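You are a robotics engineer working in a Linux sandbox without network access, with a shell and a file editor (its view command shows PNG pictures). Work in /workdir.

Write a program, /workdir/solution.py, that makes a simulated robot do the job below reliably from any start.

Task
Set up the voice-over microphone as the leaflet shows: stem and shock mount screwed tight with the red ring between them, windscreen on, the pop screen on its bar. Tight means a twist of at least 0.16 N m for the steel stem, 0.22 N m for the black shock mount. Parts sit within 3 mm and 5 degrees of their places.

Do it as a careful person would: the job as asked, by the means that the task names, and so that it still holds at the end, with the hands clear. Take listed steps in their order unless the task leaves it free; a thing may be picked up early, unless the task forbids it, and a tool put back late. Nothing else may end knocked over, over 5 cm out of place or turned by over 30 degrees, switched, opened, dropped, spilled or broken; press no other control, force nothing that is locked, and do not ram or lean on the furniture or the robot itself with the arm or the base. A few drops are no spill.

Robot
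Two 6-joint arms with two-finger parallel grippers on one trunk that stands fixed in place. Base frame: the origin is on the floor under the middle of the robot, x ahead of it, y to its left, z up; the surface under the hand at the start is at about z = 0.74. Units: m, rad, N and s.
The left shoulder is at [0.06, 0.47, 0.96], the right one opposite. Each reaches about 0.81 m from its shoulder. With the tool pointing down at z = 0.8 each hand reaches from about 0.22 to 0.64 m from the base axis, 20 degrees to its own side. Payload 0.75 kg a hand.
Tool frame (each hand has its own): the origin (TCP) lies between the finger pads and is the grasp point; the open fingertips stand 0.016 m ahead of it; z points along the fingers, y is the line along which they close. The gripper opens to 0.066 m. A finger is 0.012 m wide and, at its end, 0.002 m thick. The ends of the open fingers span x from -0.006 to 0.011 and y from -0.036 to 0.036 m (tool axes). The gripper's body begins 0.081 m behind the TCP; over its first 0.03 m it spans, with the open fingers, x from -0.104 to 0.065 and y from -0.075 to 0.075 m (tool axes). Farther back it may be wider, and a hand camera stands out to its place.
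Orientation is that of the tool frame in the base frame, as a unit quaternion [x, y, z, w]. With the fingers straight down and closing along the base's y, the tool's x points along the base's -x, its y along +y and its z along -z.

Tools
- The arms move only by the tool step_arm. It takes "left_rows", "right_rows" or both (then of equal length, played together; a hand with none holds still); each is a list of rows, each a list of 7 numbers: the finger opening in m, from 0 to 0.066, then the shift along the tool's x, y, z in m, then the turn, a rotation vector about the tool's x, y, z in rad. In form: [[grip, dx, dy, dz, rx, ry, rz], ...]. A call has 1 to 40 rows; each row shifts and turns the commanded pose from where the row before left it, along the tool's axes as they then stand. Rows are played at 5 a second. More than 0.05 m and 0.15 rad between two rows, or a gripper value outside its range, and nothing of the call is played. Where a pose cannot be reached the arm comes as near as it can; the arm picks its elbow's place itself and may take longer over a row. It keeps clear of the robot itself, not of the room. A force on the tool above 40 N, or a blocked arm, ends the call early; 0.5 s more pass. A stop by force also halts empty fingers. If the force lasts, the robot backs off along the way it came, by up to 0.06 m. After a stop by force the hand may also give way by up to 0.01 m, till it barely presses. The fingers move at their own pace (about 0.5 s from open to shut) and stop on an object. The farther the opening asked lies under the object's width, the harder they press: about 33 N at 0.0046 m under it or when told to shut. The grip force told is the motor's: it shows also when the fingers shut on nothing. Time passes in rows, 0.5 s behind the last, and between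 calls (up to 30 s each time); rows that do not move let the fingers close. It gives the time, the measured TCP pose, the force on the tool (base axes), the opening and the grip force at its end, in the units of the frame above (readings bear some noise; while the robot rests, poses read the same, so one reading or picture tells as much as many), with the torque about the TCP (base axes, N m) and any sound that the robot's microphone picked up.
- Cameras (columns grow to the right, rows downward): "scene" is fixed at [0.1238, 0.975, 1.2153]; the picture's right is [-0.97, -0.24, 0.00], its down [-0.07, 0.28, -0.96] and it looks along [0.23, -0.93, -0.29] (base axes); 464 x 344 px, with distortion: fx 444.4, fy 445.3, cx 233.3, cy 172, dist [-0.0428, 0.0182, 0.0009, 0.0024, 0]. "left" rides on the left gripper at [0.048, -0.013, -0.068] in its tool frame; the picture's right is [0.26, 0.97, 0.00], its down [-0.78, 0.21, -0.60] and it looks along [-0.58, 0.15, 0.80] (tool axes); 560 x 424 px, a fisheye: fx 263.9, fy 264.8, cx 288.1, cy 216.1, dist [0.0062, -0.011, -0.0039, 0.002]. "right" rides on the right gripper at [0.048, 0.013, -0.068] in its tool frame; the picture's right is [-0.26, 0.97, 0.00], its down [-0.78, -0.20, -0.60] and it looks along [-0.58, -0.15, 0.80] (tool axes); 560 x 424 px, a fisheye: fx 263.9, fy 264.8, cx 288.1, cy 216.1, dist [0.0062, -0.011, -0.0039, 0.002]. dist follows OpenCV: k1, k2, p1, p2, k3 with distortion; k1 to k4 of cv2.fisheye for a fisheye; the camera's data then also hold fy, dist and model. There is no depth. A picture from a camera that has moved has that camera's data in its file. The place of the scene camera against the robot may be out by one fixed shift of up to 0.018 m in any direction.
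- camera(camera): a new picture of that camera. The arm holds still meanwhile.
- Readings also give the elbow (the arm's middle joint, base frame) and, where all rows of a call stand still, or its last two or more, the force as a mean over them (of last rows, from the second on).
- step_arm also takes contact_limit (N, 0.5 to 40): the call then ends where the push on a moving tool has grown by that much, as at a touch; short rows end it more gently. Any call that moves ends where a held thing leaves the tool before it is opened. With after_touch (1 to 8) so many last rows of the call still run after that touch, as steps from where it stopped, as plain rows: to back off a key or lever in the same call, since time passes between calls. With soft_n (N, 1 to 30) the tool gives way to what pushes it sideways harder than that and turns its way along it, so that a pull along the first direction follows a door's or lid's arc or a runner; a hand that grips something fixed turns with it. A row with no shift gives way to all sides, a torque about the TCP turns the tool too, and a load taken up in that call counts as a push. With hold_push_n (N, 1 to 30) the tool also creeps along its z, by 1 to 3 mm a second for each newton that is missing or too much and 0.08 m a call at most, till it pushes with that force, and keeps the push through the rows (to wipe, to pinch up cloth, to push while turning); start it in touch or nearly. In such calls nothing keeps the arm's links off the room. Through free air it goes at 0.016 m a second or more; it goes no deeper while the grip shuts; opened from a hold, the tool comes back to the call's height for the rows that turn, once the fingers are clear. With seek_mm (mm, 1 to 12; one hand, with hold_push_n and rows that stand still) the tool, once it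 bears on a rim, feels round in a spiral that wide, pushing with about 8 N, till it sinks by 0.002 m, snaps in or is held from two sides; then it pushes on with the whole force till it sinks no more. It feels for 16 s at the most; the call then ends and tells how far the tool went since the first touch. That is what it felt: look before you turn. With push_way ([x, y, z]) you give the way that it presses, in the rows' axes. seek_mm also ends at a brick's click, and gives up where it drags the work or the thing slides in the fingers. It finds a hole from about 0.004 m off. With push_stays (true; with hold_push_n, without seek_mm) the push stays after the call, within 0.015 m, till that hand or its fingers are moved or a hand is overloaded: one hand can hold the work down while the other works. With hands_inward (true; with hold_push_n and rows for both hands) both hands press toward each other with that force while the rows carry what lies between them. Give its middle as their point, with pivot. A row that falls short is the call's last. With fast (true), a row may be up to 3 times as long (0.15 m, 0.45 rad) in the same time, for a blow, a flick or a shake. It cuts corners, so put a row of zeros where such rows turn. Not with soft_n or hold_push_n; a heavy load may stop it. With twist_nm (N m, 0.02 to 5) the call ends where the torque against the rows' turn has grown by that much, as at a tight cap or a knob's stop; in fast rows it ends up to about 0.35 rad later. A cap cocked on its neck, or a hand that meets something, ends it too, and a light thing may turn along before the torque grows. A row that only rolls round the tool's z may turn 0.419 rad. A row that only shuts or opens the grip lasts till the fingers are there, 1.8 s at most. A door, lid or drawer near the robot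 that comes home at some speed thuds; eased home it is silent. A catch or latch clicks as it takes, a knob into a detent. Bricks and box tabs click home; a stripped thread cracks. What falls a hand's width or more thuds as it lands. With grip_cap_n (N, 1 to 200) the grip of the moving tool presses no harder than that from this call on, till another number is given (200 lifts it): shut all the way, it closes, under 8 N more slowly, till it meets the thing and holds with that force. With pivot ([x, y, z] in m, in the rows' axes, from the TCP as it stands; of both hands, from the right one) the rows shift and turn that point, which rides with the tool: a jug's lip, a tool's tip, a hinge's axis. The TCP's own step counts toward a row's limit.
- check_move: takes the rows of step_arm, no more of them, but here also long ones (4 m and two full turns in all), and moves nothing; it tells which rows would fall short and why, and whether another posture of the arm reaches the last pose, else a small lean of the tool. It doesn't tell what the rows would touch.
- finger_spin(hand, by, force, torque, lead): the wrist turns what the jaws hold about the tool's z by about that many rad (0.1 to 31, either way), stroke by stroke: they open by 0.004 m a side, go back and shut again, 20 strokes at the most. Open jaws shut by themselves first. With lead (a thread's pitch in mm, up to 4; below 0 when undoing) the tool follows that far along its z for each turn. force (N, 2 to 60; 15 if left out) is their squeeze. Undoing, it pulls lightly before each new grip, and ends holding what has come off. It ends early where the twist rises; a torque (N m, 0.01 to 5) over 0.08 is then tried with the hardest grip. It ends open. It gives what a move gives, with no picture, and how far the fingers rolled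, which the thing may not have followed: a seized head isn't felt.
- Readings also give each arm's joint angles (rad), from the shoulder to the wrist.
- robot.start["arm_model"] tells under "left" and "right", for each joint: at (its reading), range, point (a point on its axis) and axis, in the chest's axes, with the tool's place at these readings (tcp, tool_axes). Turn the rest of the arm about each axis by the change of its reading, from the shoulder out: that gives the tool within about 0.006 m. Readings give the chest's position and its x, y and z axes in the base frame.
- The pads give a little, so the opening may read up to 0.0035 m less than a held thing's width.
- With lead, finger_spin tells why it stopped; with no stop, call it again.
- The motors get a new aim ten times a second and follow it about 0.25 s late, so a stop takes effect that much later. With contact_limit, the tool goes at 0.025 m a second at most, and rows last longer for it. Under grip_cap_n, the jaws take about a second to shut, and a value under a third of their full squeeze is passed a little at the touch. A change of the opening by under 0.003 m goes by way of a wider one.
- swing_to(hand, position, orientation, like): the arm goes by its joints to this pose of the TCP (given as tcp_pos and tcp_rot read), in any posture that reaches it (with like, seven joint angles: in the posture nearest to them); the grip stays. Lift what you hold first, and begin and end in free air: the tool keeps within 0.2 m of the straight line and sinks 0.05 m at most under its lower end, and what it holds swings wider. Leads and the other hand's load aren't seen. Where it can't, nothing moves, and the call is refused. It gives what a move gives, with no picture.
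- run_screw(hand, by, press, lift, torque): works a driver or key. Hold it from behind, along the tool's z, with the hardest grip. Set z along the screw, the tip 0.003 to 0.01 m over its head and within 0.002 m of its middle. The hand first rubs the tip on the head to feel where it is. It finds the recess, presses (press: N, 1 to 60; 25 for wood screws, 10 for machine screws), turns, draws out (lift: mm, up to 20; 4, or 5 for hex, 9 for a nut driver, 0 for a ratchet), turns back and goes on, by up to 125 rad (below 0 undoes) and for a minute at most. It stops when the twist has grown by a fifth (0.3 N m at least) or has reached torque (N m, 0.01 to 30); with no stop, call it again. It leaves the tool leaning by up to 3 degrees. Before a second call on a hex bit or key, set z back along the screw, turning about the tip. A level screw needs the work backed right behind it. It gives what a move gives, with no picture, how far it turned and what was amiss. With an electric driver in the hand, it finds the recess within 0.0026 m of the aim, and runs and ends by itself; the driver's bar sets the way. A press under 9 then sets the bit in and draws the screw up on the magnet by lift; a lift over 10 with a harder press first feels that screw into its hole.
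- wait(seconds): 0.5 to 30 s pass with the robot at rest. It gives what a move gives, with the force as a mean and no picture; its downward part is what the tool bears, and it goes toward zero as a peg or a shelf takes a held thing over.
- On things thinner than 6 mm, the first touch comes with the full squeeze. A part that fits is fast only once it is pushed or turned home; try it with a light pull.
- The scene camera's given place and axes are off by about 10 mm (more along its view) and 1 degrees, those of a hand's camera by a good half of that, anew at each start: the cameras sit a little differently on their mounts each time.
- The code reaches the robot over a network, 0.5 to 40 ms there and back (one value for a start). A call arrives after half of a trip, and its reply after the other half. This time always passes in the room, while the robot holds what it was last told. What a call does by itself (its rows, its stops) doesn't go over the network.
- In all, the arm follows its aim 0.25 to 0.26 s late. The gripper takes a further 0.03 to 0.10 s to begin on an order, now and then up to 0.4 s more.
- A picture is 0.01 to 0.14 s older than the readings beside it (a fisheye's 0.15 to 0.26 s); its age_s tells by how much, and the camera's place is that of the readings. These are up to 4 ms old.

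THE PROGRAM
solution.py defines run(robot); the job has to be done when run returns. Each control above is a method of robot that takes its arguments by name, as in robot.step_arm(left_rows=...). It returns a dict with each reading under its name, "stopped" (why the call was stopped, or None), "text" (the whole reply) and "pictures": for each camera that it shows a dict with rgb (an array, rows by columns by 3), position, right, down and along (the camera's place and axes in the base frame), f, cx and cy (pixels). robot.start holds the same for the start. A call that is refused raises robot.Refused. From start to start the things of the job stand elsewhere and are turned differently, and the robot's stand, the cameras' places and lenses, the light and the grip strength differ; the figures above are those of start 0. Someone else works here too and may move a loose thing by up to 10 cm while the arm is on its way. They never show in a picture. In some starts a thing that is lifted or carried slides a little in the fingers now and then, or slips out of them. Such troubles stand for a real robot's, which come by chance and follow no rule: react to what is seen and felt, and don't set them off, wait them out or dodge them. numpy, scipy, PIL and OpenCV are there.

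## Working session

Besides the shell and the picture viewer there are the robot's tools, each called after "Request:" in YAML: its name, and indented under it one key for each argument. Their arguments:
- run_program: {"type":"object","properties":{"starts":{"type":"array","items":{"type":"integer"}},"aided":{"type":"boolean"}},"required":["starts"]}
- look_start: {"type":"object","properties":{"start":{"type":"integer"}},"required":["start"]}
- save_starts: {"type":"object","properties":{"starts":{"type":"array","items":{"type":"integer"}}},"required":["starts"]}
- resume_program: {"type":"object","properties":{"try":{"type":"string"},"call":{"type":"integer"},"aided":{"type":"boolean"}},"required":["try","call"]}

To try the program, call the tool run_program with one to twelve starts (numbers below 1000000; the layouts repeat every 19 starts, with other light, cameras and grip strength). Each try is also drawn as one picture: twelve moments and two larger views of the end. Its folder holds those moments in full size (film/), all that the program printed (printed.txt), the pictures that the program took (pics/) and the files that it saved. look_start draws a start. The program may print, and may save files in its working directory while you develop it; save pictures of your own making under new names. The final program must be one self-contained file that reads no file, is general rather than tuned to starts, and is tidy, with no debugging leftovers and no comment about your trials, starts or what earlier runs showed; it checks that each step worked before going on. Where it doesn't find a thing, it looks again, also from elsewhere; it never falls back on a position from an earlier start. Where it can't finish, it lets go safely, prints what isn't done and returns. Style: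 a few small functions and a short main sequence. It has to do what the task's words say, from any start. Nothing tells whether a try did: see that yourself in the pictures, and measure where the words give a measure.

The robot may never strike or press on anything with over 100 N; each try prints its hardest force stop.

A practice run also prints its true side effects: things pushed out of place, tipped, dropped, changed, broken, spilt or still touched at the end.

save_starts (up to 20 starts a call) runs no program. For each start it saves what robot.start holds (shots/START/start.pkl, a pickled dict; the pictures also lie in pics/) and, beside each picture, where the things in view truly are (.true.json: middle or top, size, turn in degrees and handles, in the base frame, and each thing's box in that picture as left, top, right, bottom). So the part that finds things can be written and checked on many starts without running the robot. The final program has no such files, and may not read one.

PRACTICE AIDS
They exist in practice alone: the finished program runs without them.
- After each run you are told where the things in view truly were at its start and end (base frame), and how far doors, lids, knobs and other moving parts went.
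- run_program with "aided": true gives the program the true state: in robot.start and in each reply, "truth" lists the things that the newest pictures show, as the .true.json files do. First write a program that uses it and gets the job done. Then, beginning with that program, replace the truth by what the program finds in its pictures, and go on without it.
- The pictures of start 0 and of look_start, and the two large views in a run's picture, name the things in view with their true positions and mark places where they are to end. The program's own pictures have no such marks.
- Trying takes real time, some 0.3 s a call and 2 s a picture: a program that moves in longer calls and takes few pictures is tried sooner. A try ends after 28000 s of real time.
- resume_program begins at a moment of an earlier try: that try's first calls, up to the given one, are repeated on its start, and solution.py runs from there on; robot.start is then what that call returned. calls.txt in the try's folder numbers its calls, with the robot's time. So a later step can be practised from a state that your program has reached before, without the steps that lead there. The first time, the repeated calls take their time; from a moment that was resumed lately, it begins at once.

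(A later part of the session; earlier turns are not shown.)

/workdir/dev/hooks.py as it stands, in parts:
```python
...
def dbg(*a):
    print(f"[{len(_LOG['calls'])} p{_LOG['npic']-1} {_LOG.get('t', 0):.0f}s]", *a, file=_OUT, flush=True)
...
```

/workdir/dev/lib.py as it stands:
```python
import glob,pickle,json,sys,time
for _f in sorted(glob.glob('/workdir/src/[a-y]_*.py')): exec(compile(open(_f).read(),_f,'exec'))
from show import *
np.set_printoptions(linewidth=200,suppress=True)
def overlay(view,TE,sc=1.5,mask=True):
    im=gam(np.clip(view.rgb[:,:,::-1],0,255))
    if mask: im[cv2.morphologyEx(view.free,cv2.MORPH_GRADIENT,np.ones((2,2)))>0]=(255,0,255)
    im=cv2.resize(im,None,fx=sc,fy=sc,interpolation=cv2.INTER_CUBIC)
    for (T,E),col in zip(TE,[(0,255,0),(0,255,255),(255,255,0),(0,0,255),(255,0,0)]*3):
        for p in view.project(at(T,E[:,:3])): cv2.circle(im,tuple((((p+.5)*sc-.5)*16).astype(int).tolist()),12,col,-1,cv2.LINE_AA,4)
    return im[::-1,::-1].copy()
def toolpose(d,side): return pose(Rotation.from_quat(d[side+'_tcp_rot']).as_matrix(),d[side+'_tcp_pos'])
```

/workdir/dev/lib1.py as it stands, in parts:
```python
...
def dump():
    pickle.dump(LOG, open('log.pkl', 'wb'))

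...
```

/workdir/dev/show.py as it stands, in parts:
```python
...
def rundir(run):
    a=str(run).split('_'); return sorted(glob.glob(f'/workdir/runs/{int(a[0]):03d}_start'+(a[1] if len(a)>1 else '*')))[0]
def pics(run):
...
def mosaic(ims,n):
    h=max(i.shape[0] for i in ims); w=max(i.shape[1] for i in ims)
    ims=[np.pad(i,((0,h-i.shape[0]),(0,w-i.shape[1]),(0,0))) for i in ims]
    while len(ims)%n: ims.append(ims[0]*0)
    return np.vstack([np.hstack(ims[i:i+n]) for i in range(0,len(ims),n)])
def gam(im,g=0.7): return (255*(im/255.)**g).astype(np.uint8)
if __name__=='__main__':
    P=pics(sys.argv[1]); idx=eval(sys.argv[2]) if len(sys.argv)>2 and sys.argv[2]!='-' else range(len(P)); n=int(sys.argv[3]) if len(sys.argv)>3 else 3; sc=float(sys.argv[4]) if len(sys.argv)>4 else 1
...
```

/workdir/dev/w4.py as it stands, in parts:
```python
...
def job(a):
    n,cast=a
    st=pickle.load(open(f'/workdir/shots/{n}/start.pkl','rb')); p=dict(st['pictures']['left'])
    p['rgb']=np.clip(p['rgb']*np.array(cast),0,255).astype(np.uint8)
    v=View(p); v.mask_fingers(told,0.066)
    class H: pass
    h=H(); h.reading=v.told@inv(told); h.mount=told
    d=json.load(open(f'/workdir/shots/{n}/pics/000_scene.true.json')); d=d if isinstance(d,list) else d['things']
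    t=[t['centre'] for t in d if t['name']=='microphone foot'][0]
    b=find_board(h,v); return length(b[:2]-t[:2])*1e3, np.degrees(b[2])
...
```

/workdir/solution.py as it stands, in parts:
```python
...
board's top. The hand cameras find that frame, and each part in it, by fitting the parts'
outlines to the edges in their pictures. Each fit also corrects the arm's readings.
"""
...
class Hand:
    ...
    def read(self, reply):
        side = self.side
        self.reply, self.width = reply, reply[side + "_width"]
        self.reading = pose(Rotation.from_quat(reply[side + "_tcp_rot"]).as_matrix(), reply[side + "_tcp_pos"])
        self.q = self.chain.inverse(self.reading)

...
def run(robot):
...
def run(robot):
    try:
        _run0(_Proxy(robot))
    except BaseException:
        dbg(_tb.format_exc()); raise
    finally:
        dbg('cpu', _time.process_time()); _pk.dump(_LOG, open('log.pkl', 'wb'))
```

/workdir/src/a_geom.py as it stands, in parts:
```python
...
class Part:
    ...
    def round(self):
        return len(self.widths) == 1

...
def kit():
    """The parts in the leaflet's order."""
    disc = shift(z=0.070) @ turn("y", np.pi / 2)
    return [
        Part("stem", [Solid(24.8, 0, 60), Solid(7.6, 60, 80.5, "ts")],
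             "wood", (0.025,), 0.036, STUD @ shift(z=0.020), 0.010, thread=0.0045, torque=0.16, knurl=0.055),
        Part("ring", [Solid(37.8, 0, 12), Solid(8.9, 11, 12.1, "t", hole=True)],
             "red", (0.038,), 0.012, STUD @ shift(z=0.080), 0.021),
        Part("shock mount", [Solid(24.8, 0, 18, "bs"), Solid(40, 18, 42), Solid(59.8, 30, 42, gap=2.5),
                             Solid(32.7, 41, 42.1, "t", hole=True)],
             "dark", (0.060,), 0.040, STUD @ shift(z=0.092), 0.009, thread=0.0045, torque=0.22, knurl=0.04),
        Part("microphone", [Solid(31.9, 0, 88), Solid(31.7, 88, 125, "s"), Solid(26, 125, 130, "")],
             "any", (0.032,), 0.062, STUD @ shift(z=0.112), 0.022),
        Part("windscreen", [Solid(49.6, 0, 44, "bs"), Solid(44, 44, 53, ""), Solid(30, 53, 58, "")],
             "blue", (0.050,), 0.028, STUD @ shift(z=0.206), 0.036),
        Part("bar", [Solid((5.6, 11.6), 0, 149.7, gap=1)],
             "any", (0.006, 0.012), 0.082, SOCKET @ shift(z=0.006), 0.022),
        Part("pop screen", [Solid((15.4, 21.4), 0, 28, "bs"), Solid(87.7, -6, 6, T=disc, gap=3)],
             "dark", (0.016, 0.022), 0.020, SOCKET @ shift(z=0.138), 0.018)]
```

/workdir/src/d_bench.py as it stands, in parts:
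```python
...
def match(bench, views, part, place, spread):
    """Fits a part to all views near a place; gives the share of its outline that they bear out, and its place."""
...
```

```bash
cd /workdir; for s in 233 200; do grep -m1 -B12 -A3 FAILED runs/022_start$s/dbg.txt | sed -E "s/ +/ /g" | cut -c1-260; grep -E "found shock|match shock" runs/022_start$s/dbg.txt | sed -n 3,20p | sed -E "s/ +/ /g" | cut -c1-160 | (head -4; tail -1); done; cat runs/022_start237/dbg.txt | sed -E "s/ +/ /g" | cut -c1-160
```

```text
[374 p51 442s] fit correct: share 0.80 n 191 |u| 1.2 d [ 0.1 -0.9 -0.3 -1.3 -3.6 -2. ]
[374 p51 442s] fit correct: share 0.88 n 193 |u| 1.3 d [-0.8 -2.9 -2. -1.5 -4.4 -4.3]
[374 p51 442s] fit correct: share 0.91 n 192 |u| 1.8 d [ -1.4 -5.3 -2.9 -23.5 -11.3 6.1]
[374 p51 442s] fit correct: share 0.78 n 69 |u| 1.7 d [ 2.1 0.5 0.5 2.7 -0.8 -25.1]
[374 p51 442s] fit correct: share 0.96 n 67 |u| 2.0 d [ 0.8 6. 2.4 12.2 -0.2 -15.3]
[374 p51 442s] fit fit:shock mount share 0.91 n 221 |u| 0.7 d [-0.1 0.1 0.2 0.3 -0.5 -0.1]
[374 p51 442s] fit fit:shock mount share 0.91 n 221 |u| 0.3 d [-0.1 0.1 0.3 0.8 -1.5 -0.3]
[374 p51 442s] fit fit:shock mount share 0.90 n 221 |u| 0.3 d [-0.1 0.1 0.3 1.2 -1.7 0. ]
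[374 p51 442s] fit hold [(np.float64(98.1), array([ 45.64, 150.07, 42.31, 0.49, 0.46, -0.13])), (np.float64(100.2), array([ 45.7 , 149.96, 42.23, 0.43, 0.46, -0.14])), (np.float64(100.1), array([ 45.69, 149.97, 42.24, 0.42, 0.47, -0.17]))]
[374 p51 442s] shock mount lifted [ 45.64 150.07 42.31 0.49 0.46 -0.13] F [1.1, -0.9, -7.4] [-0.13, -0.22, 0.14] w 0.0594 0.7 [([44, 148], -90.0, 0, [40, 82])] ('hold', [23.8, 0.0, 44.7, -76.2, -131.8, 20.6])
[374 p51 442s] travel left 0.53 [ 44.88 151.38 172.92] [ 28.42 1.37 176.59] [ 28.42 1.37 176.59]
[375 p51 443s] << step_arm stopped in row 1 (left hand): the held thing left the tool; the commanded pose is now the measured one
[375 p51 443s] FAILED the shock mount has slipped out of the fingers
[379 p51 447s] travel left 0.64 [ 45.43 159.55 208.38] [-104.34 430.72 331.98] [-104.34 430.72 331.98]
[380 p51 451s] travel left 0.67 [-102.98 431.67 332.19] [-45.38 133.02 220. ] [-45.38 133.02 220. ]
[383 p52 456s] fit correct: share 0.88 n 296 |u| 0.5 d [ 2.5 4.9 -0.5 10.4 -2. 6.8]
[399 p57 484s] match shock mount 0.44 [ 30.37 110.58 0. 0. 0. 0. ] ['0.33/232', '0.33/227', '0.27/244', '0.67/272', '0.00/0', '0.59/242']
[399 p57 484s] match shock mount 0.39 [ 56. -156. 0. 0. 0. 0.] ['0.31/121', '0.00/0', '0.39/121', '0.51/168', '0.39/166', '0.38/168']
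[399 p57 484s] match shock mount 0.3 [ 40. -144. 0. 0. 0. 0.] ['0.25/189', '0.00/0', '0.30/188', '0.40/207', '0.23/195', '0.35/205']
[399 p57 484s] match shock mount 0.32 [ 48. -76. 0. 0. 0. 0.] ['0.27/157', '0.00/0', '0.51/121', '0.44/25', '0.27/222', '0.30/192']
[377 p53 427s] fit fit:shock mount share 0.92 n 118 |u| 0.9 d [ 0.2 0.4 0.1 6.5 1.1 -1.4]
[377 p53 427s] fit hold [(np.float64(42.3), array([ 44.35, 152.35, 0.2 , -0.06, 0.03, -0.01])), (np.float64(43.6), array([ 44.27, 152.38, 0.17, -0.05, 0.15, -0.05])), (np.float64(44.6), array([ 44.38, 152.29, 0.15, -0.06, 0.22, -0.28]))]
[377 p53 427s] shock mount shut [ 44.35 152.35 0.2 -0.06 0.03 -0.01] F [-7.1, 4.9, 3.8] [-0.2, 0.06, -0.09] w 0.0591 33.2 [([46, 151], -90.0, 0, [0, 42])] ('hold', [37.7, -0.2, 30.3, -61.9, -107.2, 35.7])
[380 p54 431s] fit correct: share 0.97 n 330 |u| 0.6 d [ 0.3 -0. -0.2 0.5 -0.1 0.1]
[380 p54 431s] fit correct: share 0.93 n 137 |u| 0.4 d [ 0. -0.2 -0. 0.3 0. 0.2]
[380 p54 431s] fit fit:shock mount share 0.93 n 118 |u| 1.0 d [ 0.1 0.2 -0. 1.2 2.8 -1.9]
[380 p54 431s] fit fit:shock mount share 0.93 n 120 |u| 0.9 d [ 0.1 0.3 0.4 3.7 9.8 -5. ]
[380 p54 431s] fit fit:shock mount share 0.93 n 120 |u| 0.6 d [ 0.1 0.3 0.5 6.6 10.7 -5.1]
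[380 p54 431s] fit hold [(np.float64(50.6), array([ 40.99, 153.35, 34.25, 0.65, 0.61, -0.37])), (np.float64(54.8), array([ 41. , 153.2 , 34.05, 0.89, 1.01, -0.4 ])), (np.float64(55.9), array([ 40.97, 153.17, 34.03, 0.89, 1.11, -0.54]))]
[380 p54 431s] shock mount lifted [ 40.97 153.17 34.03 0.89 1.11 -0.54] F [4.3, -2.4, -7.8] [-0.18, 0.11, -0.13] w 0.0591 32.7 [([43, 151], -90.0, 1, [33, 77])] ('hold', [37.9, -0.2, 30.4, -61.6, -106.6, 35.4])
[380 p54 431s] travel left 0.55 [ 37.93 159.06 162.2 ] [ 25.98 6.61 174. ] [ 25.98 6.61 174. ]
[381 p54 433s] << step_arm heard: thud | stopped in row 10 (left hand): the held thing left the tool; the commanded pose is now the measured one
[381 p54 433s] FAILED the shock mount has slipped out of the fingers
[385 p54 438s] travel left 0.76 [ 29.76 116.7 248.31] [-170.82 531.6 332.58] [-170.82 531.6 332.58]
[386 p54 443s] travel left 0.67 [-170.27 532.87 335.1 ] [-80.52 149.47 220. ] [-80.52 149.47 220. ]
[389 p55 448s] fit correct: share 0.97 n 307 |u| 0.9 d [ 0.6 0.3 -0.3 0.3 -0.8 -1.9]
[405 p60 476s] match shock mount 0.44 [ 35.39 122.24 0. 0. 0. 0. ] ['0.42/241', '0.35/234', '0.28/245', '0.53/274', '0.00/0', '0.62/258']
[405 p60 476s] match shock mount 0.3 [ 52. -156. 0. 0. 0. 0.] ['0.00/0', '0.51/57', '0.27/135', '0.31/173', '0.20/168', '0.39/163']
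[405 p60 476s] match shock mount 0.43 [ 32. 100. 0. 0. 0. 0.] ['0.36/242', '0.25/233', '0.31/248', '0.65/271', '0.00/0', '0.62/219']
[405 p60 476s] match shock mount 0.3 [ 60. -20. 19.5 0. 0. 0. ] ['0.49/59', '0.42/84', '0.26/120', '0.37/30', '0.18/177', '0.32/236']
[9 p1 11s] fit find_mount: share 0.90 n 200 |u| 2.2 d [-0.5 0.5 3.7 10.6 -6.4 5.9]
[9 p1 11s] fit find_mount: share 0.94 n 200 |u| 2.0 d [-0.4 0.5 3.4 10.7 -4.8 5.9]
[11 p2 14s] fit correct: share 0.96 n 311 |u| 1.8 d [ 5.6 -3.1 3. -50.2 47.4 6.4]
[11 p2 14s] fit correct: share 0.96 n 223 |u| 2.2 d [ -0.2 -0.4 0.7 -14.6 -0.4 1.1]
[11 p2 14s] travel left 0.86 [-82.42 80.74 281.12] [-115.79 418.85 331.2 ] [-115.79 418.85 331.2 ]
[19 p4 24s] fit find_mount: share 1.00 n 200 |u| 1.8 d [ 0.6 -0.2 -1.7 17. -6.7 5.2]
[19 p4 24s] fit find_mount: share 0.99 n 200 |u| 1.8 d [ 0.6 -0.2 -1.6 16.5 -5.7 5.3]
[21 p5 27s] fit correct: share 0.46 n 221 |u| 1.6 d [-43.3 4.1 10.8 20. -6. -17.5]
[21 p5 27s] fit correct: share 0.44 n 221 |u| 1.5 d [-43.2 7. 4.1 10.4 -3.6 -17.3]
[21 p5 27s] fit correct: share 0.46 n 223 |u| 1.5 d [-43.4 3.6 11.8 21.7 -4.3 -17.9]
[21 p5 27s] fit correct: share 0.95 n 286 |u| 0.9 d [ 6.5 5.9 5.3 34.8 -5.8 -18. ]
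[28 p7 33s] fit find_mount: share 1.00 n 200 |u| 1.6 d [ 0.3 -0.3 -1. 16.5 -6.3 4.7]
[28 p7 33s] fit find_mount: share 0.97 n 200 |u| 1.7 d [ 0.6 -0.3 -1.5 16.5 -5.4 5. ]
[30 p8 35s] fit correct: share 1.00 n 310 |u| 0.5 d [ 2.7 5.8 5.6 18.1 1. -14.6]
[30 p8 35s] fit correct: share 0.95 n 304 |u| 2.7 d [ 0.5 0.4 -1.4 15.9 -2.5 0.8]
[30 p8 35s] travel right 50.95 [ -44.85 -101.55 271.53] [-122.63 -464.87 331.13] [-122.63 -464.87 331.13]
[34 p8 39s] travel right 51.56 [ -56.76 -116.19 315.77] [-122.63 -464.87 331.13] [-122.63 -464.87 331.13]
[34 p8 39s] cpu 5.530710548
```

```bash
cd /workdir/dev && python3 sum.py 22 | cut -c1-900
```

```text
022_start14 stem l[30,-75,-45]1.6 1/4 | ring l[30,-90,-45]2.01 0/0 ![309 p41 359s] FAILED the ring is no longer where it was | ring l[30,0,-45]1.81 1/2 | shoc l[40,-60,-45]1.92 1/2 | micr r[50,60,60]3.3 1/4 | wind r[50,75,45]3.08 1/2 | bar r[40,0,0]2.5 1/5 | pop  r[60,90,90]3.03 1/9 
    low: p41ring0.16 p53ring0.14 p103wind0.22 p112bar0.40 p113bar0.64
022_start17 stem r[30,45,45]1.15 1/2 | ring l[40,-90,-60]2.11 1/2 | shoc l[40,-75,-60]1.87 1/10 | micr r[30,60,45]1.31 1/1 | wind r[40,90,45]2.09 1/2 | bar r[40,0,0]2.17 1/3 | pop  r[50,90,90]3.33 1/6 
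    low: 
022_start200 stem r[20,45,45]0.8 1/1 | ring r[40,45,15]1.96 1/2 | shoc l[60,-60,-60]3.31 0/0 ![381 p54 433s]   << step_arm heard: thud | stopped in row 10 (left hand): the held thing left the tool; the co ![381 p54 433s] FAILED the shock mount has slipped out of the fingers ![405 p60 476s] FAILED the shock mount is not found ![429 p66 522s] FAILED the shock mount is not found ![453 p72 566s] FAILED the shock mount is not found ![477 p78 610s] FAILED the shock mount is not found ![501 p84 656s] FAILED the shock mount is not found 
    low: 
022_start206 stem r[30,45,45]1.15 1/2 | ring l[40,-90,-60]2.13 1/2 | shoc l[40,-75,-60]1.89 1/1 | micr r[30,45,45]1.2 1/3 | wind r[40,90,45]2.07 1/2 | bar r[40,0,0]2.15 1/4 | pop  r[50,90,90]3.28 1/6 
    low: p42ring0.24 p42ring0.57 p85wind0.16 p93bar0.40
022_start208 stem r[30,45,45]1.48 1/5 | ring l[40,-75,-45]2.36 1/2 | shoc l[50,-75,-60]2.43 1/1 | micr r[40,60,45]1.78 1/2 | wind r[40,75,45]2.43 1/2 | bar r[40,0,0]2.12 1/4 | pop  r[50,90,90]3.17 1/10 over[3,0,4,1,-1,0] 
    low: p19stem0.56 p44ring0.63 p54cal0.61 p91wind0.33 p105cal0.61 p105cal0.56
022_start213 stem l[30,-75,-45]1.55 1/1 | ring l[30,-75,-45]1.94 1/1 | shoc l[40,-75,-45]1.9 1/1 | micr r[50,60,60]2.93 1/2 | wind r[50,75,45]2.83 1/2 | bar r[40,0,0]2.24 1/5 | pop  r[60,90,90]3.04 1/6 
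    low: p42ring0.25
022_start214 stem l[20,-45,-45]0.98 1/3 | ring l[20,-75,-45]1.57 2/6 | shoc l[30,-60,-45]1.42 1/1 | micr r[40,75,45]1.88 7/55 fed[-2,0,-4,-1,1,-1] over[4,0,2,-1,2,-1] ![734 p89 871s] FAILED the microphone does not go into its seat | micr r[40,75,45]1.86 1/1 | wind r[50,75,60]2.43 1/3 | bar r[40,0,0]2.12 1/4 | pop  r[50,90,90]3.19 3/26 
    low: p16stem0.63 p41ring0.43 p83micr0.63 p85micr0.64 p88micr0.53 p116bar0.45
022_start224 stem l[0,-60,-60]0.33 1/2 | ring l[10,-105,-105]0.97 1/2 | shoc l[10,-45,-45]0.4 1/2 | micr r[20,45,45]1.3 1/4 | wind r[30,90,60]1.63 1/2 | bar r[40,0,0]2.44 1/3 | pop  r[50,90,90]5.27 3/27 over[5,0,4,1,-1,0] 
    low: p16stem0.63 p16stem0.62 p29stem0.62 p74wind0.18 p88cal0.61 p88cal0.51
022_start228 stem r[20,45,45]0.76 1/2 | ring r[40,60,15]2.01 0/0 ![313 p36 355s] FAILED the ring is no longer where it was | ring r[20,45,45]1.05 1/3 | shoc r[40,60,60]2.18 1/1 | micr r[20,30,30]1.18 1/2 | wind r[30,75,45]1.56 1/1 | bar r[40,0,0]2.23 1/4 | pop  r[50,90,90]3.24 1/6 
    low: p2cal0.58 p2cal0.55 p32cal0.53 p36ring0.04 p48ring0.21
022_start233 stem l[20,-45,-45]0.97 1/3 | ring l[20,-75,-45]1.67 1/11 | shoc l[30,-60,-45]1.39 0/0 ![375 p51 443s]   << step_arm stopped in row 1 (left hand): the held thing left the tool; the commanded pose is ![375 p51 443s] FAILED the shock mount has slipped out of the fingers ![399 p57 484s] FAILED the shock mount is not found ![423 p63 528s] FAILED the shock mount is not found ![447 p69 573s] FAILED the shock mount is not found ![471 p75 616s] FAILED the shock mount is not found ![495 p81 663s] FAILED the shock mount is not found 
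    low: p5cal0.50 p15stem0.30 p15stem0.53 p15stem0.56 p16stem0.39 p16stem0.59 p16stem0.58 p17stem0.62 p42ring0.05 p43ring0.64
022_start236 stem r[0,60,60]0.06 1/2 | ring r[20,60,60]0.78 1/2 | shoc r[30,60,60]1.17 1/2 | micr r[0,45,45]0.56 1/2 | wind r[10,30,30]0.43 1/2 | bar r[40,0,0]2.64 1/3 | pop  r[40,90,90]6.93 1/6 
    low: p18stem0.60 p18stem0.64 p18stem0.62 p70wind0.22 p81bar0.57
022_start237  
    low: p5cal0.46 p5cal0.44
```

```bash
cd /workdir && for s in 233 200; do grep -E "found shock" runs/022_start$s/dbg.txt | sed -E "s/ +/ /g" | head -2; done; cd dev; python3 - <<'EOF'
from show import *
ims=[]
for r,idx in (('22_233',[52,54]),('22_200',[55])):
    P=pics(r)
    for i in idx: ims.append(gam(P[i][2]['rgb'][::-1,::-1,::-1]))
cv2.imwrite('/workdir/pics/v.png',mosaic(ims,3))
import pickle
for s,rng in (('233',range(366,380)),('200',range(376,386))):
    L=pickle.load(open(rundir('22_'+s)+'/log.pkl','rb'))
    for i in rng:
        n,kw,r=L['calls'][i]; print(s,i+1,n,r.get('time_s'),r.get('left_width'),r.get('left_grasp_force'),r.get('left_tcp_pos'),len(kw.get('left_rows',[])))
EOF
```

```text
[41 p11 62s] found shock mount [ 44.63 150.11 0. 0. 0. 0. ] [([45, 150], -90.0, 0, [0, 42])]
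[399 p57 484s] found shock mount None [([38, 128], -83.0, 61, [-21, 63])]
[41 p11 61s] found shock mount [ 44.84 150.4 0. 0. 0. 0. ] [([45, 150], -90.0, 0, [0, 42])]
[405 p60 476s] found shock mount None [([43, 127], -54.0, 59, [-23, 66])]
233 367 wait 436.0 0.0659 0.0 [0.51, 0.1682, 0.7962] 0
233 368 camera None None None None 0
233 369 step_arm 437.5 0.0591 32.9 [0.5099, 0.1676, 0.7965] 1
233 370 wait 438.5 0.0591 32.7 [0.5099, 0.1675, 0.7964] 0
233 371 camera None None None None 0
233 372 step_arm 440.6 0.0591 33.4 [0.5089, 0.1673, 0.8359] 7
233 373 wait 441.6 0.0594 0.7 [0.509, 0.1672, 0.8366] 0
233 374 camera None None None None 0
233 375 step_arm 442.8 0.0 25.6 [0.5094, 0.1677, 0.8401] 14
233 376 step_arm 443.5 0.0 25.7 [0.5123, 0.1651, 0.8432] 1
233 377 step_arm 444.8 0.02 0.1 [0.512, 0.165, 0.8433] 1
233 378 step_arm 446.3 0.02 0.1 [0.5082, 0.1754, 0.8866] 5
233 379 step_arm 447.4 0.02 0.0 [0.5102, 0.1759, 0.9518] 3
233 380 step_arm 451.3 0.02 0.0 [0.3592, 0.4498, 1.077] 16
200 377 camera None None None None 0
200 378 step_arm 429.6 0.0591 33.2 [0.5572, 0.0659, 0.8368] 7
200 379 wait 430.6 0.0591 32.7 [0.5573, 0.0659, 0.8372] 0
200 380 camera None None None None 0
200 381 step_arm 433.3 0.0002 25.8 [0.5502, 0.0071, 0.907] 14
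200 382 step_arm 434.3 0.0002 25.8 [0.5531, 0.007, 0.9148] 1
200 383 step_arm 435.2 0.0199 0.1 [0.5536, 0.0068, 0.9157] 1
200 384 step_arm 436.8 0.0199 0.1 [0.5454, 0.0257, 0.9718] 5
200 385 step_arm 437.5 0.0199 0.0 [0.545, 0.0272, 0.9962] 1
200 386 step_arm 442.6 0.0199 0.0 [0.3512, 0.453, 1.0831] 22
```

View /workdir/pics/v.png

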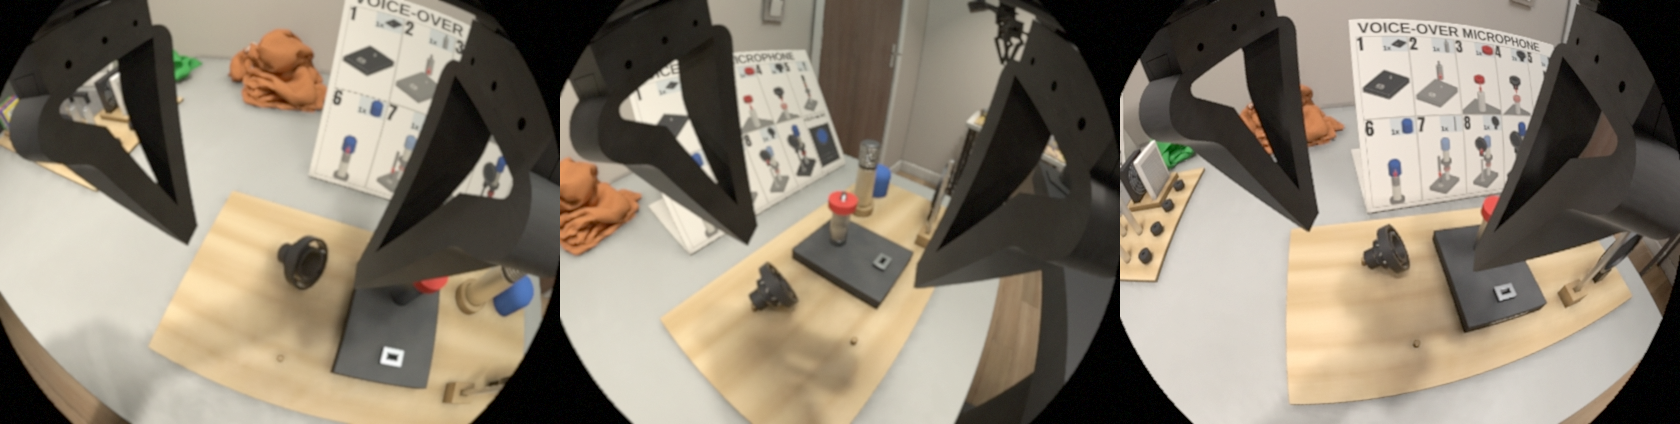

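```bash
cd /workdir; awk '/plan microphone/{f=1} /FAILED/{if(f)exit} f' runs/022_start214/dbg.txt | grep -E "microphone (at|shut|lifted|over|fed)|fit fit" | sed -E "s/ +/ /g; s/F \[.*w / w /; s/fit fit:microphone//" | cut -c1-190 | head -44; for s in 214 224; do awk '/plan pop/{f=1} f' runs/022_start$s/dbg.txt | grep -E "pop screen (at|shut|lifted|over|fed)|slide" | sed -E "s/ +/ /g; s/F \[.*w / w /;s/^\[[^]]*\]//" | cut -c1-190 | sed -E 's/ slide \[([^]]*)\].*/(\1)/' | tr '\n' ' ' | sed 's/ pop screen/\n/g'; echo; done
```

```text
[613 p74 730s]  share 0.99 n 90 |u| 1.8 d [-4.8 -5.3 0.1 0. 0. 0. ]
[616 p75 733s]  share 0.97 n 90 |u| 0.6 d [-0.2 -0.2 0.1 0. 0. 0. ]
[619 p76 736s]  share 0.98 n 90 |u| 0.5 d [-0.4 -0.3 0. 0. 0. 0. ]
[619 p76 736s] microphone at [ 54.99 -121.36 0.21 0. 0. 0. ]  w 0.052 0.1 [([58, -119], -90.0, 0, [0, 130])] 
[622 p77 738s]  share 0.96 n 73 |u| 1.0 d [-0.1 -0.2 -0. -1.8 -2. 1.4]
[622 p77 738s]  share 0.99 n 72 |u| 0.7 d [-0.5 -0.3 0.2 -1.9 -8.1 0.8]
[622 p77 738s]  share 0.99 n 72 |u| 0.6 d [-0.5 -0.3 0.2 -3.1 -7.9 -0.7]
[622 p77 738s] microphone shut [ 55.25 -121.03 0.37 0.26 -0. 0.04]  w 0.0315 33.3 [([59, -118], -90.0, 0, [0, 130])] ('hold', [42.4, 0.4, 56.2, 88.3, -115.2, -31.6])
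[625 p78 742s]  share 0.67 n 101 |u| 1.4 d [ 0.3 -0.1 0.1 -2.4 -3.6 1.9]
[625 p78 742s]  share 0.66 n 98 |u| 1.0 d [ 0.1 -0.1 -2.3 -4.6 -26.6 3.5]
[625 p78 742s]  share 0.66 n 98 |u| 0.4 d [ 0.1 -0.1 -2.3 -5. -26.8 3.3]
[625 p78 742s] microphone lifted [ 53.23 -122.23 36.99 1.46 0.09 0.17]  w 0.0314 32.9 [([57, -121], -93.0, 1, [19, 150])] ('hold', [41.4, 0.6, 54.9, 89.2, -116.1, -30.2])
[628 p79 747s]  share 0.66 n 98 |u| 0.3 d [ 0. -0.1 0.1 -0.4 1.3 0.3]
[628 p79 747s]  share 0.66 n 98 |u| 0.2 d [ 0.1 -0. 0.1 -1. 5.4 0.6]
[628 p79 747s]  share 0.74 n 96 |u| 0.5 d [ 2.5 -0. 3.3 -0.9 2.5 0.5]
[628 p79 747s] microphone over [ 29.37 -1.7 159.58 -0.13 0.46 -29.76]  w 0.0314 32.3 [([30, 0], -123.0, 1, [141, 272])] ('hold', [41.5, 0.6, 54.9, 89.1, -116.0, -30.2])
[639 p80 758s]  share 0.77 n 74 |u| 0.9 d [-0. -0. 0. 2.8 1. -2.2]
[639 p80 758s]  share 0.77 n 74 |u| 0.4 d [-0.1 -0. 0. 3.8 -1. -3.1]
[639 p80 758s]  share 0.77 n 74 |u| 0.2 d [-0.1 -0. 0. 3.7 -1.5 -3.6]
[639 p80 758s] microphone fed [ 30.53 0.52 129.78 0.31 -0.18 -29.9 ]  w 0.0314 33.2 [([30, 2], -124.0, 0, [112, 242])] ('hold', [41.5, 0.4, 54.9, 89.1, -116.1, -30.5])
[642 p81 761s]  share 0.68 n 99 |u| 0.3 d [-0. -0. 0. 0.9 0.8 -0.8]
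[642 p81 761s]  share 0.74 n 97 |u| 1.3 d [ 2.5 0. 3.1 1.3 0.5 -1. ]
[642 p81 761s]  share 0.74 n 97 |u| 0.5 d [ 2.5 0. 3.2 1.3 1. -1. ]
[642 p81 761s] microphone over [ 30.15 0.44 156.43 0.17 -0.03 -30.05]  w 0.0314 32.9 [([30, 2], -124.0, 1, [138, 269])] ('hold', [41.5, 0.3, 54.9, 89.0, -116.1, -30.6])
[651 p82 771s]  share 0.79 n 75 |u| 1.8 d [-0.2 0. -0.1 3.3 7.4 -2.6]
[651 p82 771s]  share 0.81 n 106 |u| 1.4 d [-2.5 -0. -3. 3.8 23.7 -3.3]
[651 p82 771s]  share 0.81 n 106 |u| 0.5 d [-2.5 -0. -3. 3.7 23.7 -3.7]
[651 p82 771s] microphone fed [ 30.71 0.82 133.97 -0.59 -0.1 -29.74]  w 0.0314 32.9 [([31, 3], -124.0, 1, [112, 243])] ('hold', [39.9, 0.0, 51.0, 88.2, -115.3, -31.8])
[654 p83 774s]  share 0.69 n 108 |u| 0.7 d [ 0.1 -0. 0.1 0.4 -3.7 -0.4]
[654 p83 774s]  share 0.69 n 105 |u| 0.2 d [ 0.1 -0. -0.1 0.8 -9. -0.7]
[654 p83 774s]  share 0.63 n 103 |u| 0.5 d [-2.6 -0. -3. 0.5 -5. -0.8]
[654 p83 774s] microphone over [ 28.93 0.36 156.5 -0.68 0.06 -29.14]  w 0.0314 32.4 [([29, 2], -123.0, 1, [134, 265])] ('hold', [39.9, -0.0, 51.2, 88.3, -115.5, -31.7])
[674 p84 795s]  share 0.74 n 131 |u| 1.0 d [-0.1 -0. -0.1 2.4 3.7 -2. ]
[674 p84 795s]  share 0.69 n 107 |u| 0.4 d [ 0.3 -0. 0.4 1.9 17.3 -1.6]
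[674 p84 795s]  share 0.70 n 100 |u| 0.5 d [ 2.6 -0. 3. 2.6 9.3 -2.3]
[674 p84 795s] microphone over [ 30.08 0.64 156.79 -0.42 0.24 -29.77]  w 0.0314 32.5 [([30, 2], -124.0, 2, [134, 265])] ('hold', [40.0, -0.2, 50.9, 88.2, -115.4, -32.0])
[693 p85 815s]  share 0.64 n 103 |u| 1.7 d [-0.2 -0. -0.2 -0.4 9.8 0.3]
[693 p85 815s]  share 0.73 n 102 |u| 1.5 d [ 2.9 0. 2.9 -2.3 31.8 2. ]
[693 p85 815s]  share 0.74 n 99 |u| 1.0 d [ 5.6 0. 5.8 -2.2 34.8 2.8]
[693 p85 815s] microphone over [ 30.45 0.09 151.45 -1.36 0.66 -29.63]  w 0.0314 32.7 [([31, 2], -124.0, 2, [133, 264])] ('hold', [44.0, 0.0, 52.7, 87.2, -113.9, -33.1])
[701 p86 823s]  share 0.77 n 79 |u| 0.8 d [-0.1 -0. -0.1 0.5 4.2 -0.5]
[701 p86 823s]  share 0.75 n 80 |u| 1.3 d [-2.7 -0. -2.9 -0. 10.9 -0.1]
[701 p86 823s]  share 0.75 n 80 |u| 0.5 d [-2.7 -0. -2.9 -0. 10.4 -0.3]
[701 p86 823s] microphone fed [ 31.17 0.93 129.83 0.42 -0.5 -29.81]  w 0.0314 32.7 [([31, 1], -124.0, 1, [112, 242])] ('hold', [44.0, -0.0, 52.5, 87.0, -113.8, -33.3])

 at [ -68.76 -187.7 0.23 0. 0. -2.29]  w 0.0389 0.0 [([-62, -190], -90.0, 0, [0, 114])]  
 shut [ -68.69 -188.04 0.53 -0.67 0.68 -2.22]  w 0.0153 32.7 [([-62, -190], -90.0, 0, [0, 114])] ('hold', [17.9, 0.2, 20.7, 97.3, -96.6, -45.3]) 
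 lifted [ -71.22 -188.2 39.98 -0.86 0.92 -1.48]  w 0.0153 33.4 [([-64, -190], -89.0, 1, [39, 154])] ('hold', [17.9, 0.3, 20.7, 97.3, -96.5, -45.3]) 
 over [-40.8 -0.5 183.04 0.55 -0.5 -0.45]  w 0.0153 33.1 [([-41, -2], -88.0, 2, [181, 297])] ('hold', [20.1, 0.2, 21.8, 97.7, -96.7, -45.5]) (-2.03 -3.21 1.1 ) ( 0.76 -1.91 1.21) ( 2.07 -0.63 1.41) (3.36 0.62 1.24) (3.86 2.05 1.6 ) (5.81 4.08 1.87) (7.38 5.41 1.89) (9.12 6.81 2.24) (11.11 8.77 2.72) (0.72 0.37 2.12) 
 over [-42.99 0.83 178.72 6.42 -5.68 0.15]  w 0.0153 32.4 [([-48, -6], -87.0, 9, [172, 297])] ('hold', [20.0, 0.2, 21.8, 97.7, -96.7, -45.5]) (-3. -3.88 0.92) (-0.43 -2.66 1.11) ( 0.05 -1.76 1.21) (0.93 0.73 1.35) (4.04 2.26 1.33) (4.78 3.56 1.64) (6.21 5.39 1.65) (8.56 7.55 2.19) (10.1 8.83 2.15) (1.19 0.33 1.85) 
 over [-42.26 -0.82 180.96 6.03 -5.99 -0.33]  w 0.0153 32.8 [([-48, -8], -88.0, 9, [174, 299])] ('hold', [20.0, 0.2, 21.8, 97.7, -96.7, -45.5]) (-3.85 -3.89 0.07) (-1.26 -2.74 0.16) (-1.29 -0.38 0.49) (1.26 1.03 0.65) (3.08 2.44 0.31) ( 3.73 2.9 -4.67) 
 fed [-41.03 1.6 138.94 0.49 -0.01 -0.12]  w 0.0153 33.3 [([-41, 0], -88.0, 1, [137, 253])] ('hold', [20.0, 0.2, 21.8, 97.7, -96.7, -45.4]) 

 at [ -62.02 -185.79 0.24 0. 0. 0.39]  w 0.0392 0.1 [([-61, -185], -90.0, 0, [0, 114])]  
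 shut [ -61.75 -185.78 0.63 1.89 0.15 0.64]  w 0.0152 32.9 [([-61, -184], -90.0, 1, [0, 114])] ('hold', [18.3, 0.1, 22.0, 98.7, -98.6, -44.0]) 
 lifted [ -63.9 -187.18 39.63 1.58 0.55 0.92]  w 0.0152 32.9 [([-63, -185], -90.0, 1, [38, 153])] ('hold', [18.2, 0.1, 21.9, 98.7, -98.6, -44.0]) 
 over [-41.85 0.02 175.96 1.3 -0.58 0. ]  w 0.0144 33.7 [([-41, 2], -90.0, 0, [174, 289])] ('hold', [23.3, -0.0, 26.4, 99.4, -99.4, -43.7]) (-2.29 -2.47 1.72) ( 0.05 -0.37 1.83) (2.14 1.76 2.08) (2.31 1.87 1.88) (4.81 4.42 2.22) (6. 6.47 2.56) (8.2 8.02 2.84) (8.38 8.44 2.69) (10.94 10.54 2.84) (2.57 2.12 2.73) 
 over [-38.03 3.42 182.85 6.34 -6.11 -0.4 ]  w 0.0144 32.6 [([-42, 1], -90.0, 7, [177, 299])] ('hold', [23.3, -0.0, 26.4, 99.4, -99.4, -43.7]) (-2.33 -2.74 1.1 ) (-0.54 -0.9 1.55) (1.44 0.83 1.75) (2.5 2.35 1.83) (4.27 3.62 1.79) (5.86 5.61 2.14) (6.8 7.43 2.23) (8.28 8.86 2.64) ( 9.95 10.43 2.72) (0.8 1.46 2.14) 
 over [-41.49 2.77 181.16 6.06 -5.5 -0.15]  w 0.0144 32.8 [([-45, 0], -90.0, 7, [176, 298])] ('hold', [23.3, -0.0, 26.4, 99.4, -99.4, -43.6]) (-5.5 -3.93 -0.01) (-1.66 -1.1 0.21) (-0.9 -0.12 0.34) (0.29 2.13 0.13) ( 0.97 3.05 -1.76) ( 2.97 5.06 -3.25) ( 4.73 5.9 -5.03) 
 fed [-41.56 2.51 139.06 0.94 -0.12 -0.13]  w 0.0144 33.1 [([-40, 4], -90.0, 1, [137, 253])] ('hold', [23.3, -0.0, 26.4, 99.4, -99.4, -43.6]) 
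```

```bash
cd /workdir/dev && cat > foot.py <<'EOF'
import pickle,sys,glob,re,numpy as np
from show import rundir
for d in sorted(glob.glob(f'/workdir/runs/{int(sys.argv[1]):03d}_*')):
    L=pickle.load(open(d+'/log.pkl','rb')); ph={}
    for l in open(d+'/dbg.txt'):
        if m:=re.match(r"\[(\d+) .*\] (plan \w+|strokes|firm|  snug)",l): ph[int(m[1])]=m[2].strip()[-4:]
    last=None; out=[]
    for i,(n,kw,r) in enumerate(L['calls']):
        t=[t for t in r.get('truth',[]) if t['name']=='microphone foot']
        if t:
            c=np.r_[np.array(t[0]['centre'][:2])*1e3,t[0]['yaw']]
            if last is None: first=last=c
            if abs(c-last).max()>1.5:
                k=max([k for k in ph if k<=i+1],default=None); out.append(f"{i}{ph.get(k)}{(c-first).round().astype(int).tolist()}".replace(' ','')); last=c
    print(d[-8:],' '.join(out))
EOF
python3 foot.py 22; cat holds.py | head -30; grep -E "strokes|miss|firm" ../runs/022_start214/dbg.txt | sed -E "s/ +/ /g; s/ p[0-9]+ [0-9]+s//" | cut -c1-60 | tr '\n' ' '
```

```text
_start14 767bar[2,1,0]
_start17 569snug[2,-1,-1]
start200 
start206 
start208 403hock[-1,-2,-1]
start213 235snug[0,2,0]
start214 282snug[0,2,1] 516snug[1,4,2] 793hone[2,6,2]
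start224 434okes[2,-1,0]
start228 246snug[-1,-3,-2]
start233 
start236 
start237 
# true motion of the held part in the tool (readings), and jumps of resting parts
from lib import *
for run in sys.argv[1:]:
    L=pickle.load(open(rundir(run)+'/log.pkl','rb')); last={}; out=[]
    for i,(n,kw,r) in enumerate(L['calls']):
        if 'left_tcp_pos' not in r: continue
        for t in r.get('truth',[]):
            if not any(t['name'].endswith(p.name) for p in kit()) and 'foot' not in t['name']: continue
            c=np.array(t['centre']); held=None
            for s in ('left','right'):
                T=toolpose(r,s)
                if r[s+'_grasp_force']>8 and length(c-T[:3,3])<.09: held=at(inv(T),c)[0]
            if t['name'] in last:
                c0,h0=last[t['name']]
                if length(c-c0)>.005:
                    if held is not None and h0 is not None:
                        if length(held-h0)>.004: out.append(f"{i} {t['name'].split()[-1]} slid {((held-h0)*1e3).round()} over {length(c-c0)*1e3:.0f}")
                    else: out.append(f"{i} {t['name'].split()[-1]} MOVED {((c-c0)*1e3).round()} tilt {t['tilt']}")
            last[t['name']]=c,held
    print(run,' | '.join(out))
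[79] strokes 2.12 left 7 30.0 [ 27.6 0. 85.16 0. 150. 0. ] [108] miss [ 1. -0.7 0.1] [115] miss [-0.1 -0.5 0.3] [122] miss [ 0.4 -1.1 0.8] [129] miss [-0.2 -0.2 0.2] [136] miss [ 0. -0.5 -1. ] [143] miss [-0.7 -0.9 -0.8] [150] miss [-0.4 -0.1 -0.3] [157] miss [0.9 1. 0.1] [164] miss [-0.2 2.3 1.3] [172] miss [-1.8 -0.6 -0.8] [179] miss [-0.4 -1.8 -0.5] [204] firm 0 [([30, 0], -11.0, 0, [21, 102])] [([0, 0], -90. [209] miss [-0.3 0.8 -0.4] [234] firm 0 [([30, 1], -100.0, 0, [21, 102])] [([0, 0], -90 [239] miss [ 1. -0.2 0.4] [264] firm 0 [([30, 0], 170.0, 0, [20, 101])] [([0, 0], -90. [269] miss [1.2 0.4 0. ] [291] firm 1 [([30, 0], 97.0, 0, [20, 101])] [([0, 0], -89.0 [296] miss [-0.8 0.8 -1.4] [303] firm 2 [([30, 0], 90.0, 0, [20, 101])] [([0, 0], -89.0 [396] strokes 2.21 left 7 30.0 [ 27.6 0. 142.16 0. 150. 0. ] [425] miss [-1.5 0.2 0.4] [432] miss [-0.7 -0.5 0.9] [439] miss [-0.7 -0.3 -0.4] [446] miss [ 0.4 -0.7 0.7] [453] miss [-0.8 0.3 0.3] [460] miss [ 0.2 -0.4 0.8] [467] miss [-0.6 -0.5 0.2] [474] miss [-0.3 0.9 0.8] [481] miss [-1.1 -0.7 -0.2] [488] miss [-0.1 -0.1 0.6] [495] miss [0.3 0.5 1.4] [502] miss [ 0.4 1.3 -0.1] [527] firm 0 [([30, 1], 92.0, 0, [20, 101])] [([0, 0], -88.0 [532] miss [-0.8 0.8 1.9] [557] firm 0 [([30, 1], 92.0, 0, [20, 101])] [([0, 0], -88.0 [562] miss [-0.1 -1.6 0.2] [587] firm 0 [([30, 1], 92.0, 0, [20, 101])] [([0, 0], -88.0 [592] miss [-0.3 0.8 -0.4] [597] firm 1 [([30, 1], 91.0, 0, [20, 101])] [([0, 0], -88.0 [602] miss [ 0.2 -0.2 1.8] [604] firm 2 [([30, 1], 91.0, 0, [20, 101])] [([0, 0], -88.0 
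```

```bash
cd /workdir/dev && grep -h cpu ../runs/022_*/dbg.txt | cut -c1-40 | tr '\n' ' ' && cat > replay.py <<'EOF'
# replays a logged run with its own solution.py and dumps the in-hand cases
import sys,os,pickle,tempfile,numpy as np
from show import rundir,pics
def replay(run):
    d=rundir(run); L=pickle.load(open(d+'/log.pkl','rb')); P=pics(run); n=run.split('_')[1]
    os.chdir(tempfile.mkdtemp()); G={'__name__':'sol'}; import types; m=types.ModuleType('sol'); sys.modules['sol']=m; G=m.__dict__
    exec(compile(open(d+'/solution.py').read(),'sol','exec'),G)
    class R:
        Refused=type('Refused',(Exception,),{}); start=pickle.load(open(f'/workdir/shots/{n}/start.pkl','rb')); i=0; k=0
        def __getattr__(s,name):
            def f(**kw):
                nm,_,r=L['calls'][R.i]; assert nm==name,(R.i,nm,name); R.i+=1; r=dict(r)
                if name=='camera': r['pictures']={P[R.k][1]:P[R.k][2]}; R.k+=1
                return r
            return f
    cases=[]; f0=G['Bench'].find_hold
    def fh(self,view,hand):
        new=f0(self,view,hand)
        cases.append(dict(run=run,pic=R.k-1,mount=hand.mount,width=hand.width,tool=hand.tool,hold=hand.hold,new=new,name=hand.load.name,places=[p.place for p in self.parts],truth=G['truth'](None,hand.load.name)))
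        return new
    G['Bench'].find_hold=fh; G['print']=lambda *a,**k: None
    try: G['run'](R())
    except Exception as e: print(run,'diverged',repr(e)[:80])
    pickle.dump(cases,open(f'/workdir/dev/cases_{run}.pkl','wb')); print(run,len(cases))
if __name__=='__main__':
    from multiprocessing import Pool
    with Pool(2,maxtasksperchild=1) as p: p.map(replay,sys.argv[1:],1)
EOF
time python3 replay.py 22_214 22_233 22_208 22_224 22_236 22_206
```

```text
[840 p125 961s] cpu 42.726155353 [804 p111 902s] cpu 37.39953545 [506 p84 669s] cpu 58.203426656 [769 p106 885s] cpu 36.297199698 [809 p113 938s] cpu 40.375476803 [767 p115 896s] cpu 37.118875263 [966 p131 1158s] cpu 43.594943707 [763 p97 882s] cpu 39.213443883 [760 p111 898s] cpu 41.265875089 [500 p81 676s] cpu 59.816177343 [607 p93 743s] cpu 36.411243647 [34 p8 39s] cpu 5.530710548 22_214 45
22_233 10
22_208 28
22_224 30
22_236 28
22_206 28
real	2m2.125s
user	3m47.690s
sys	0m1.822s
```

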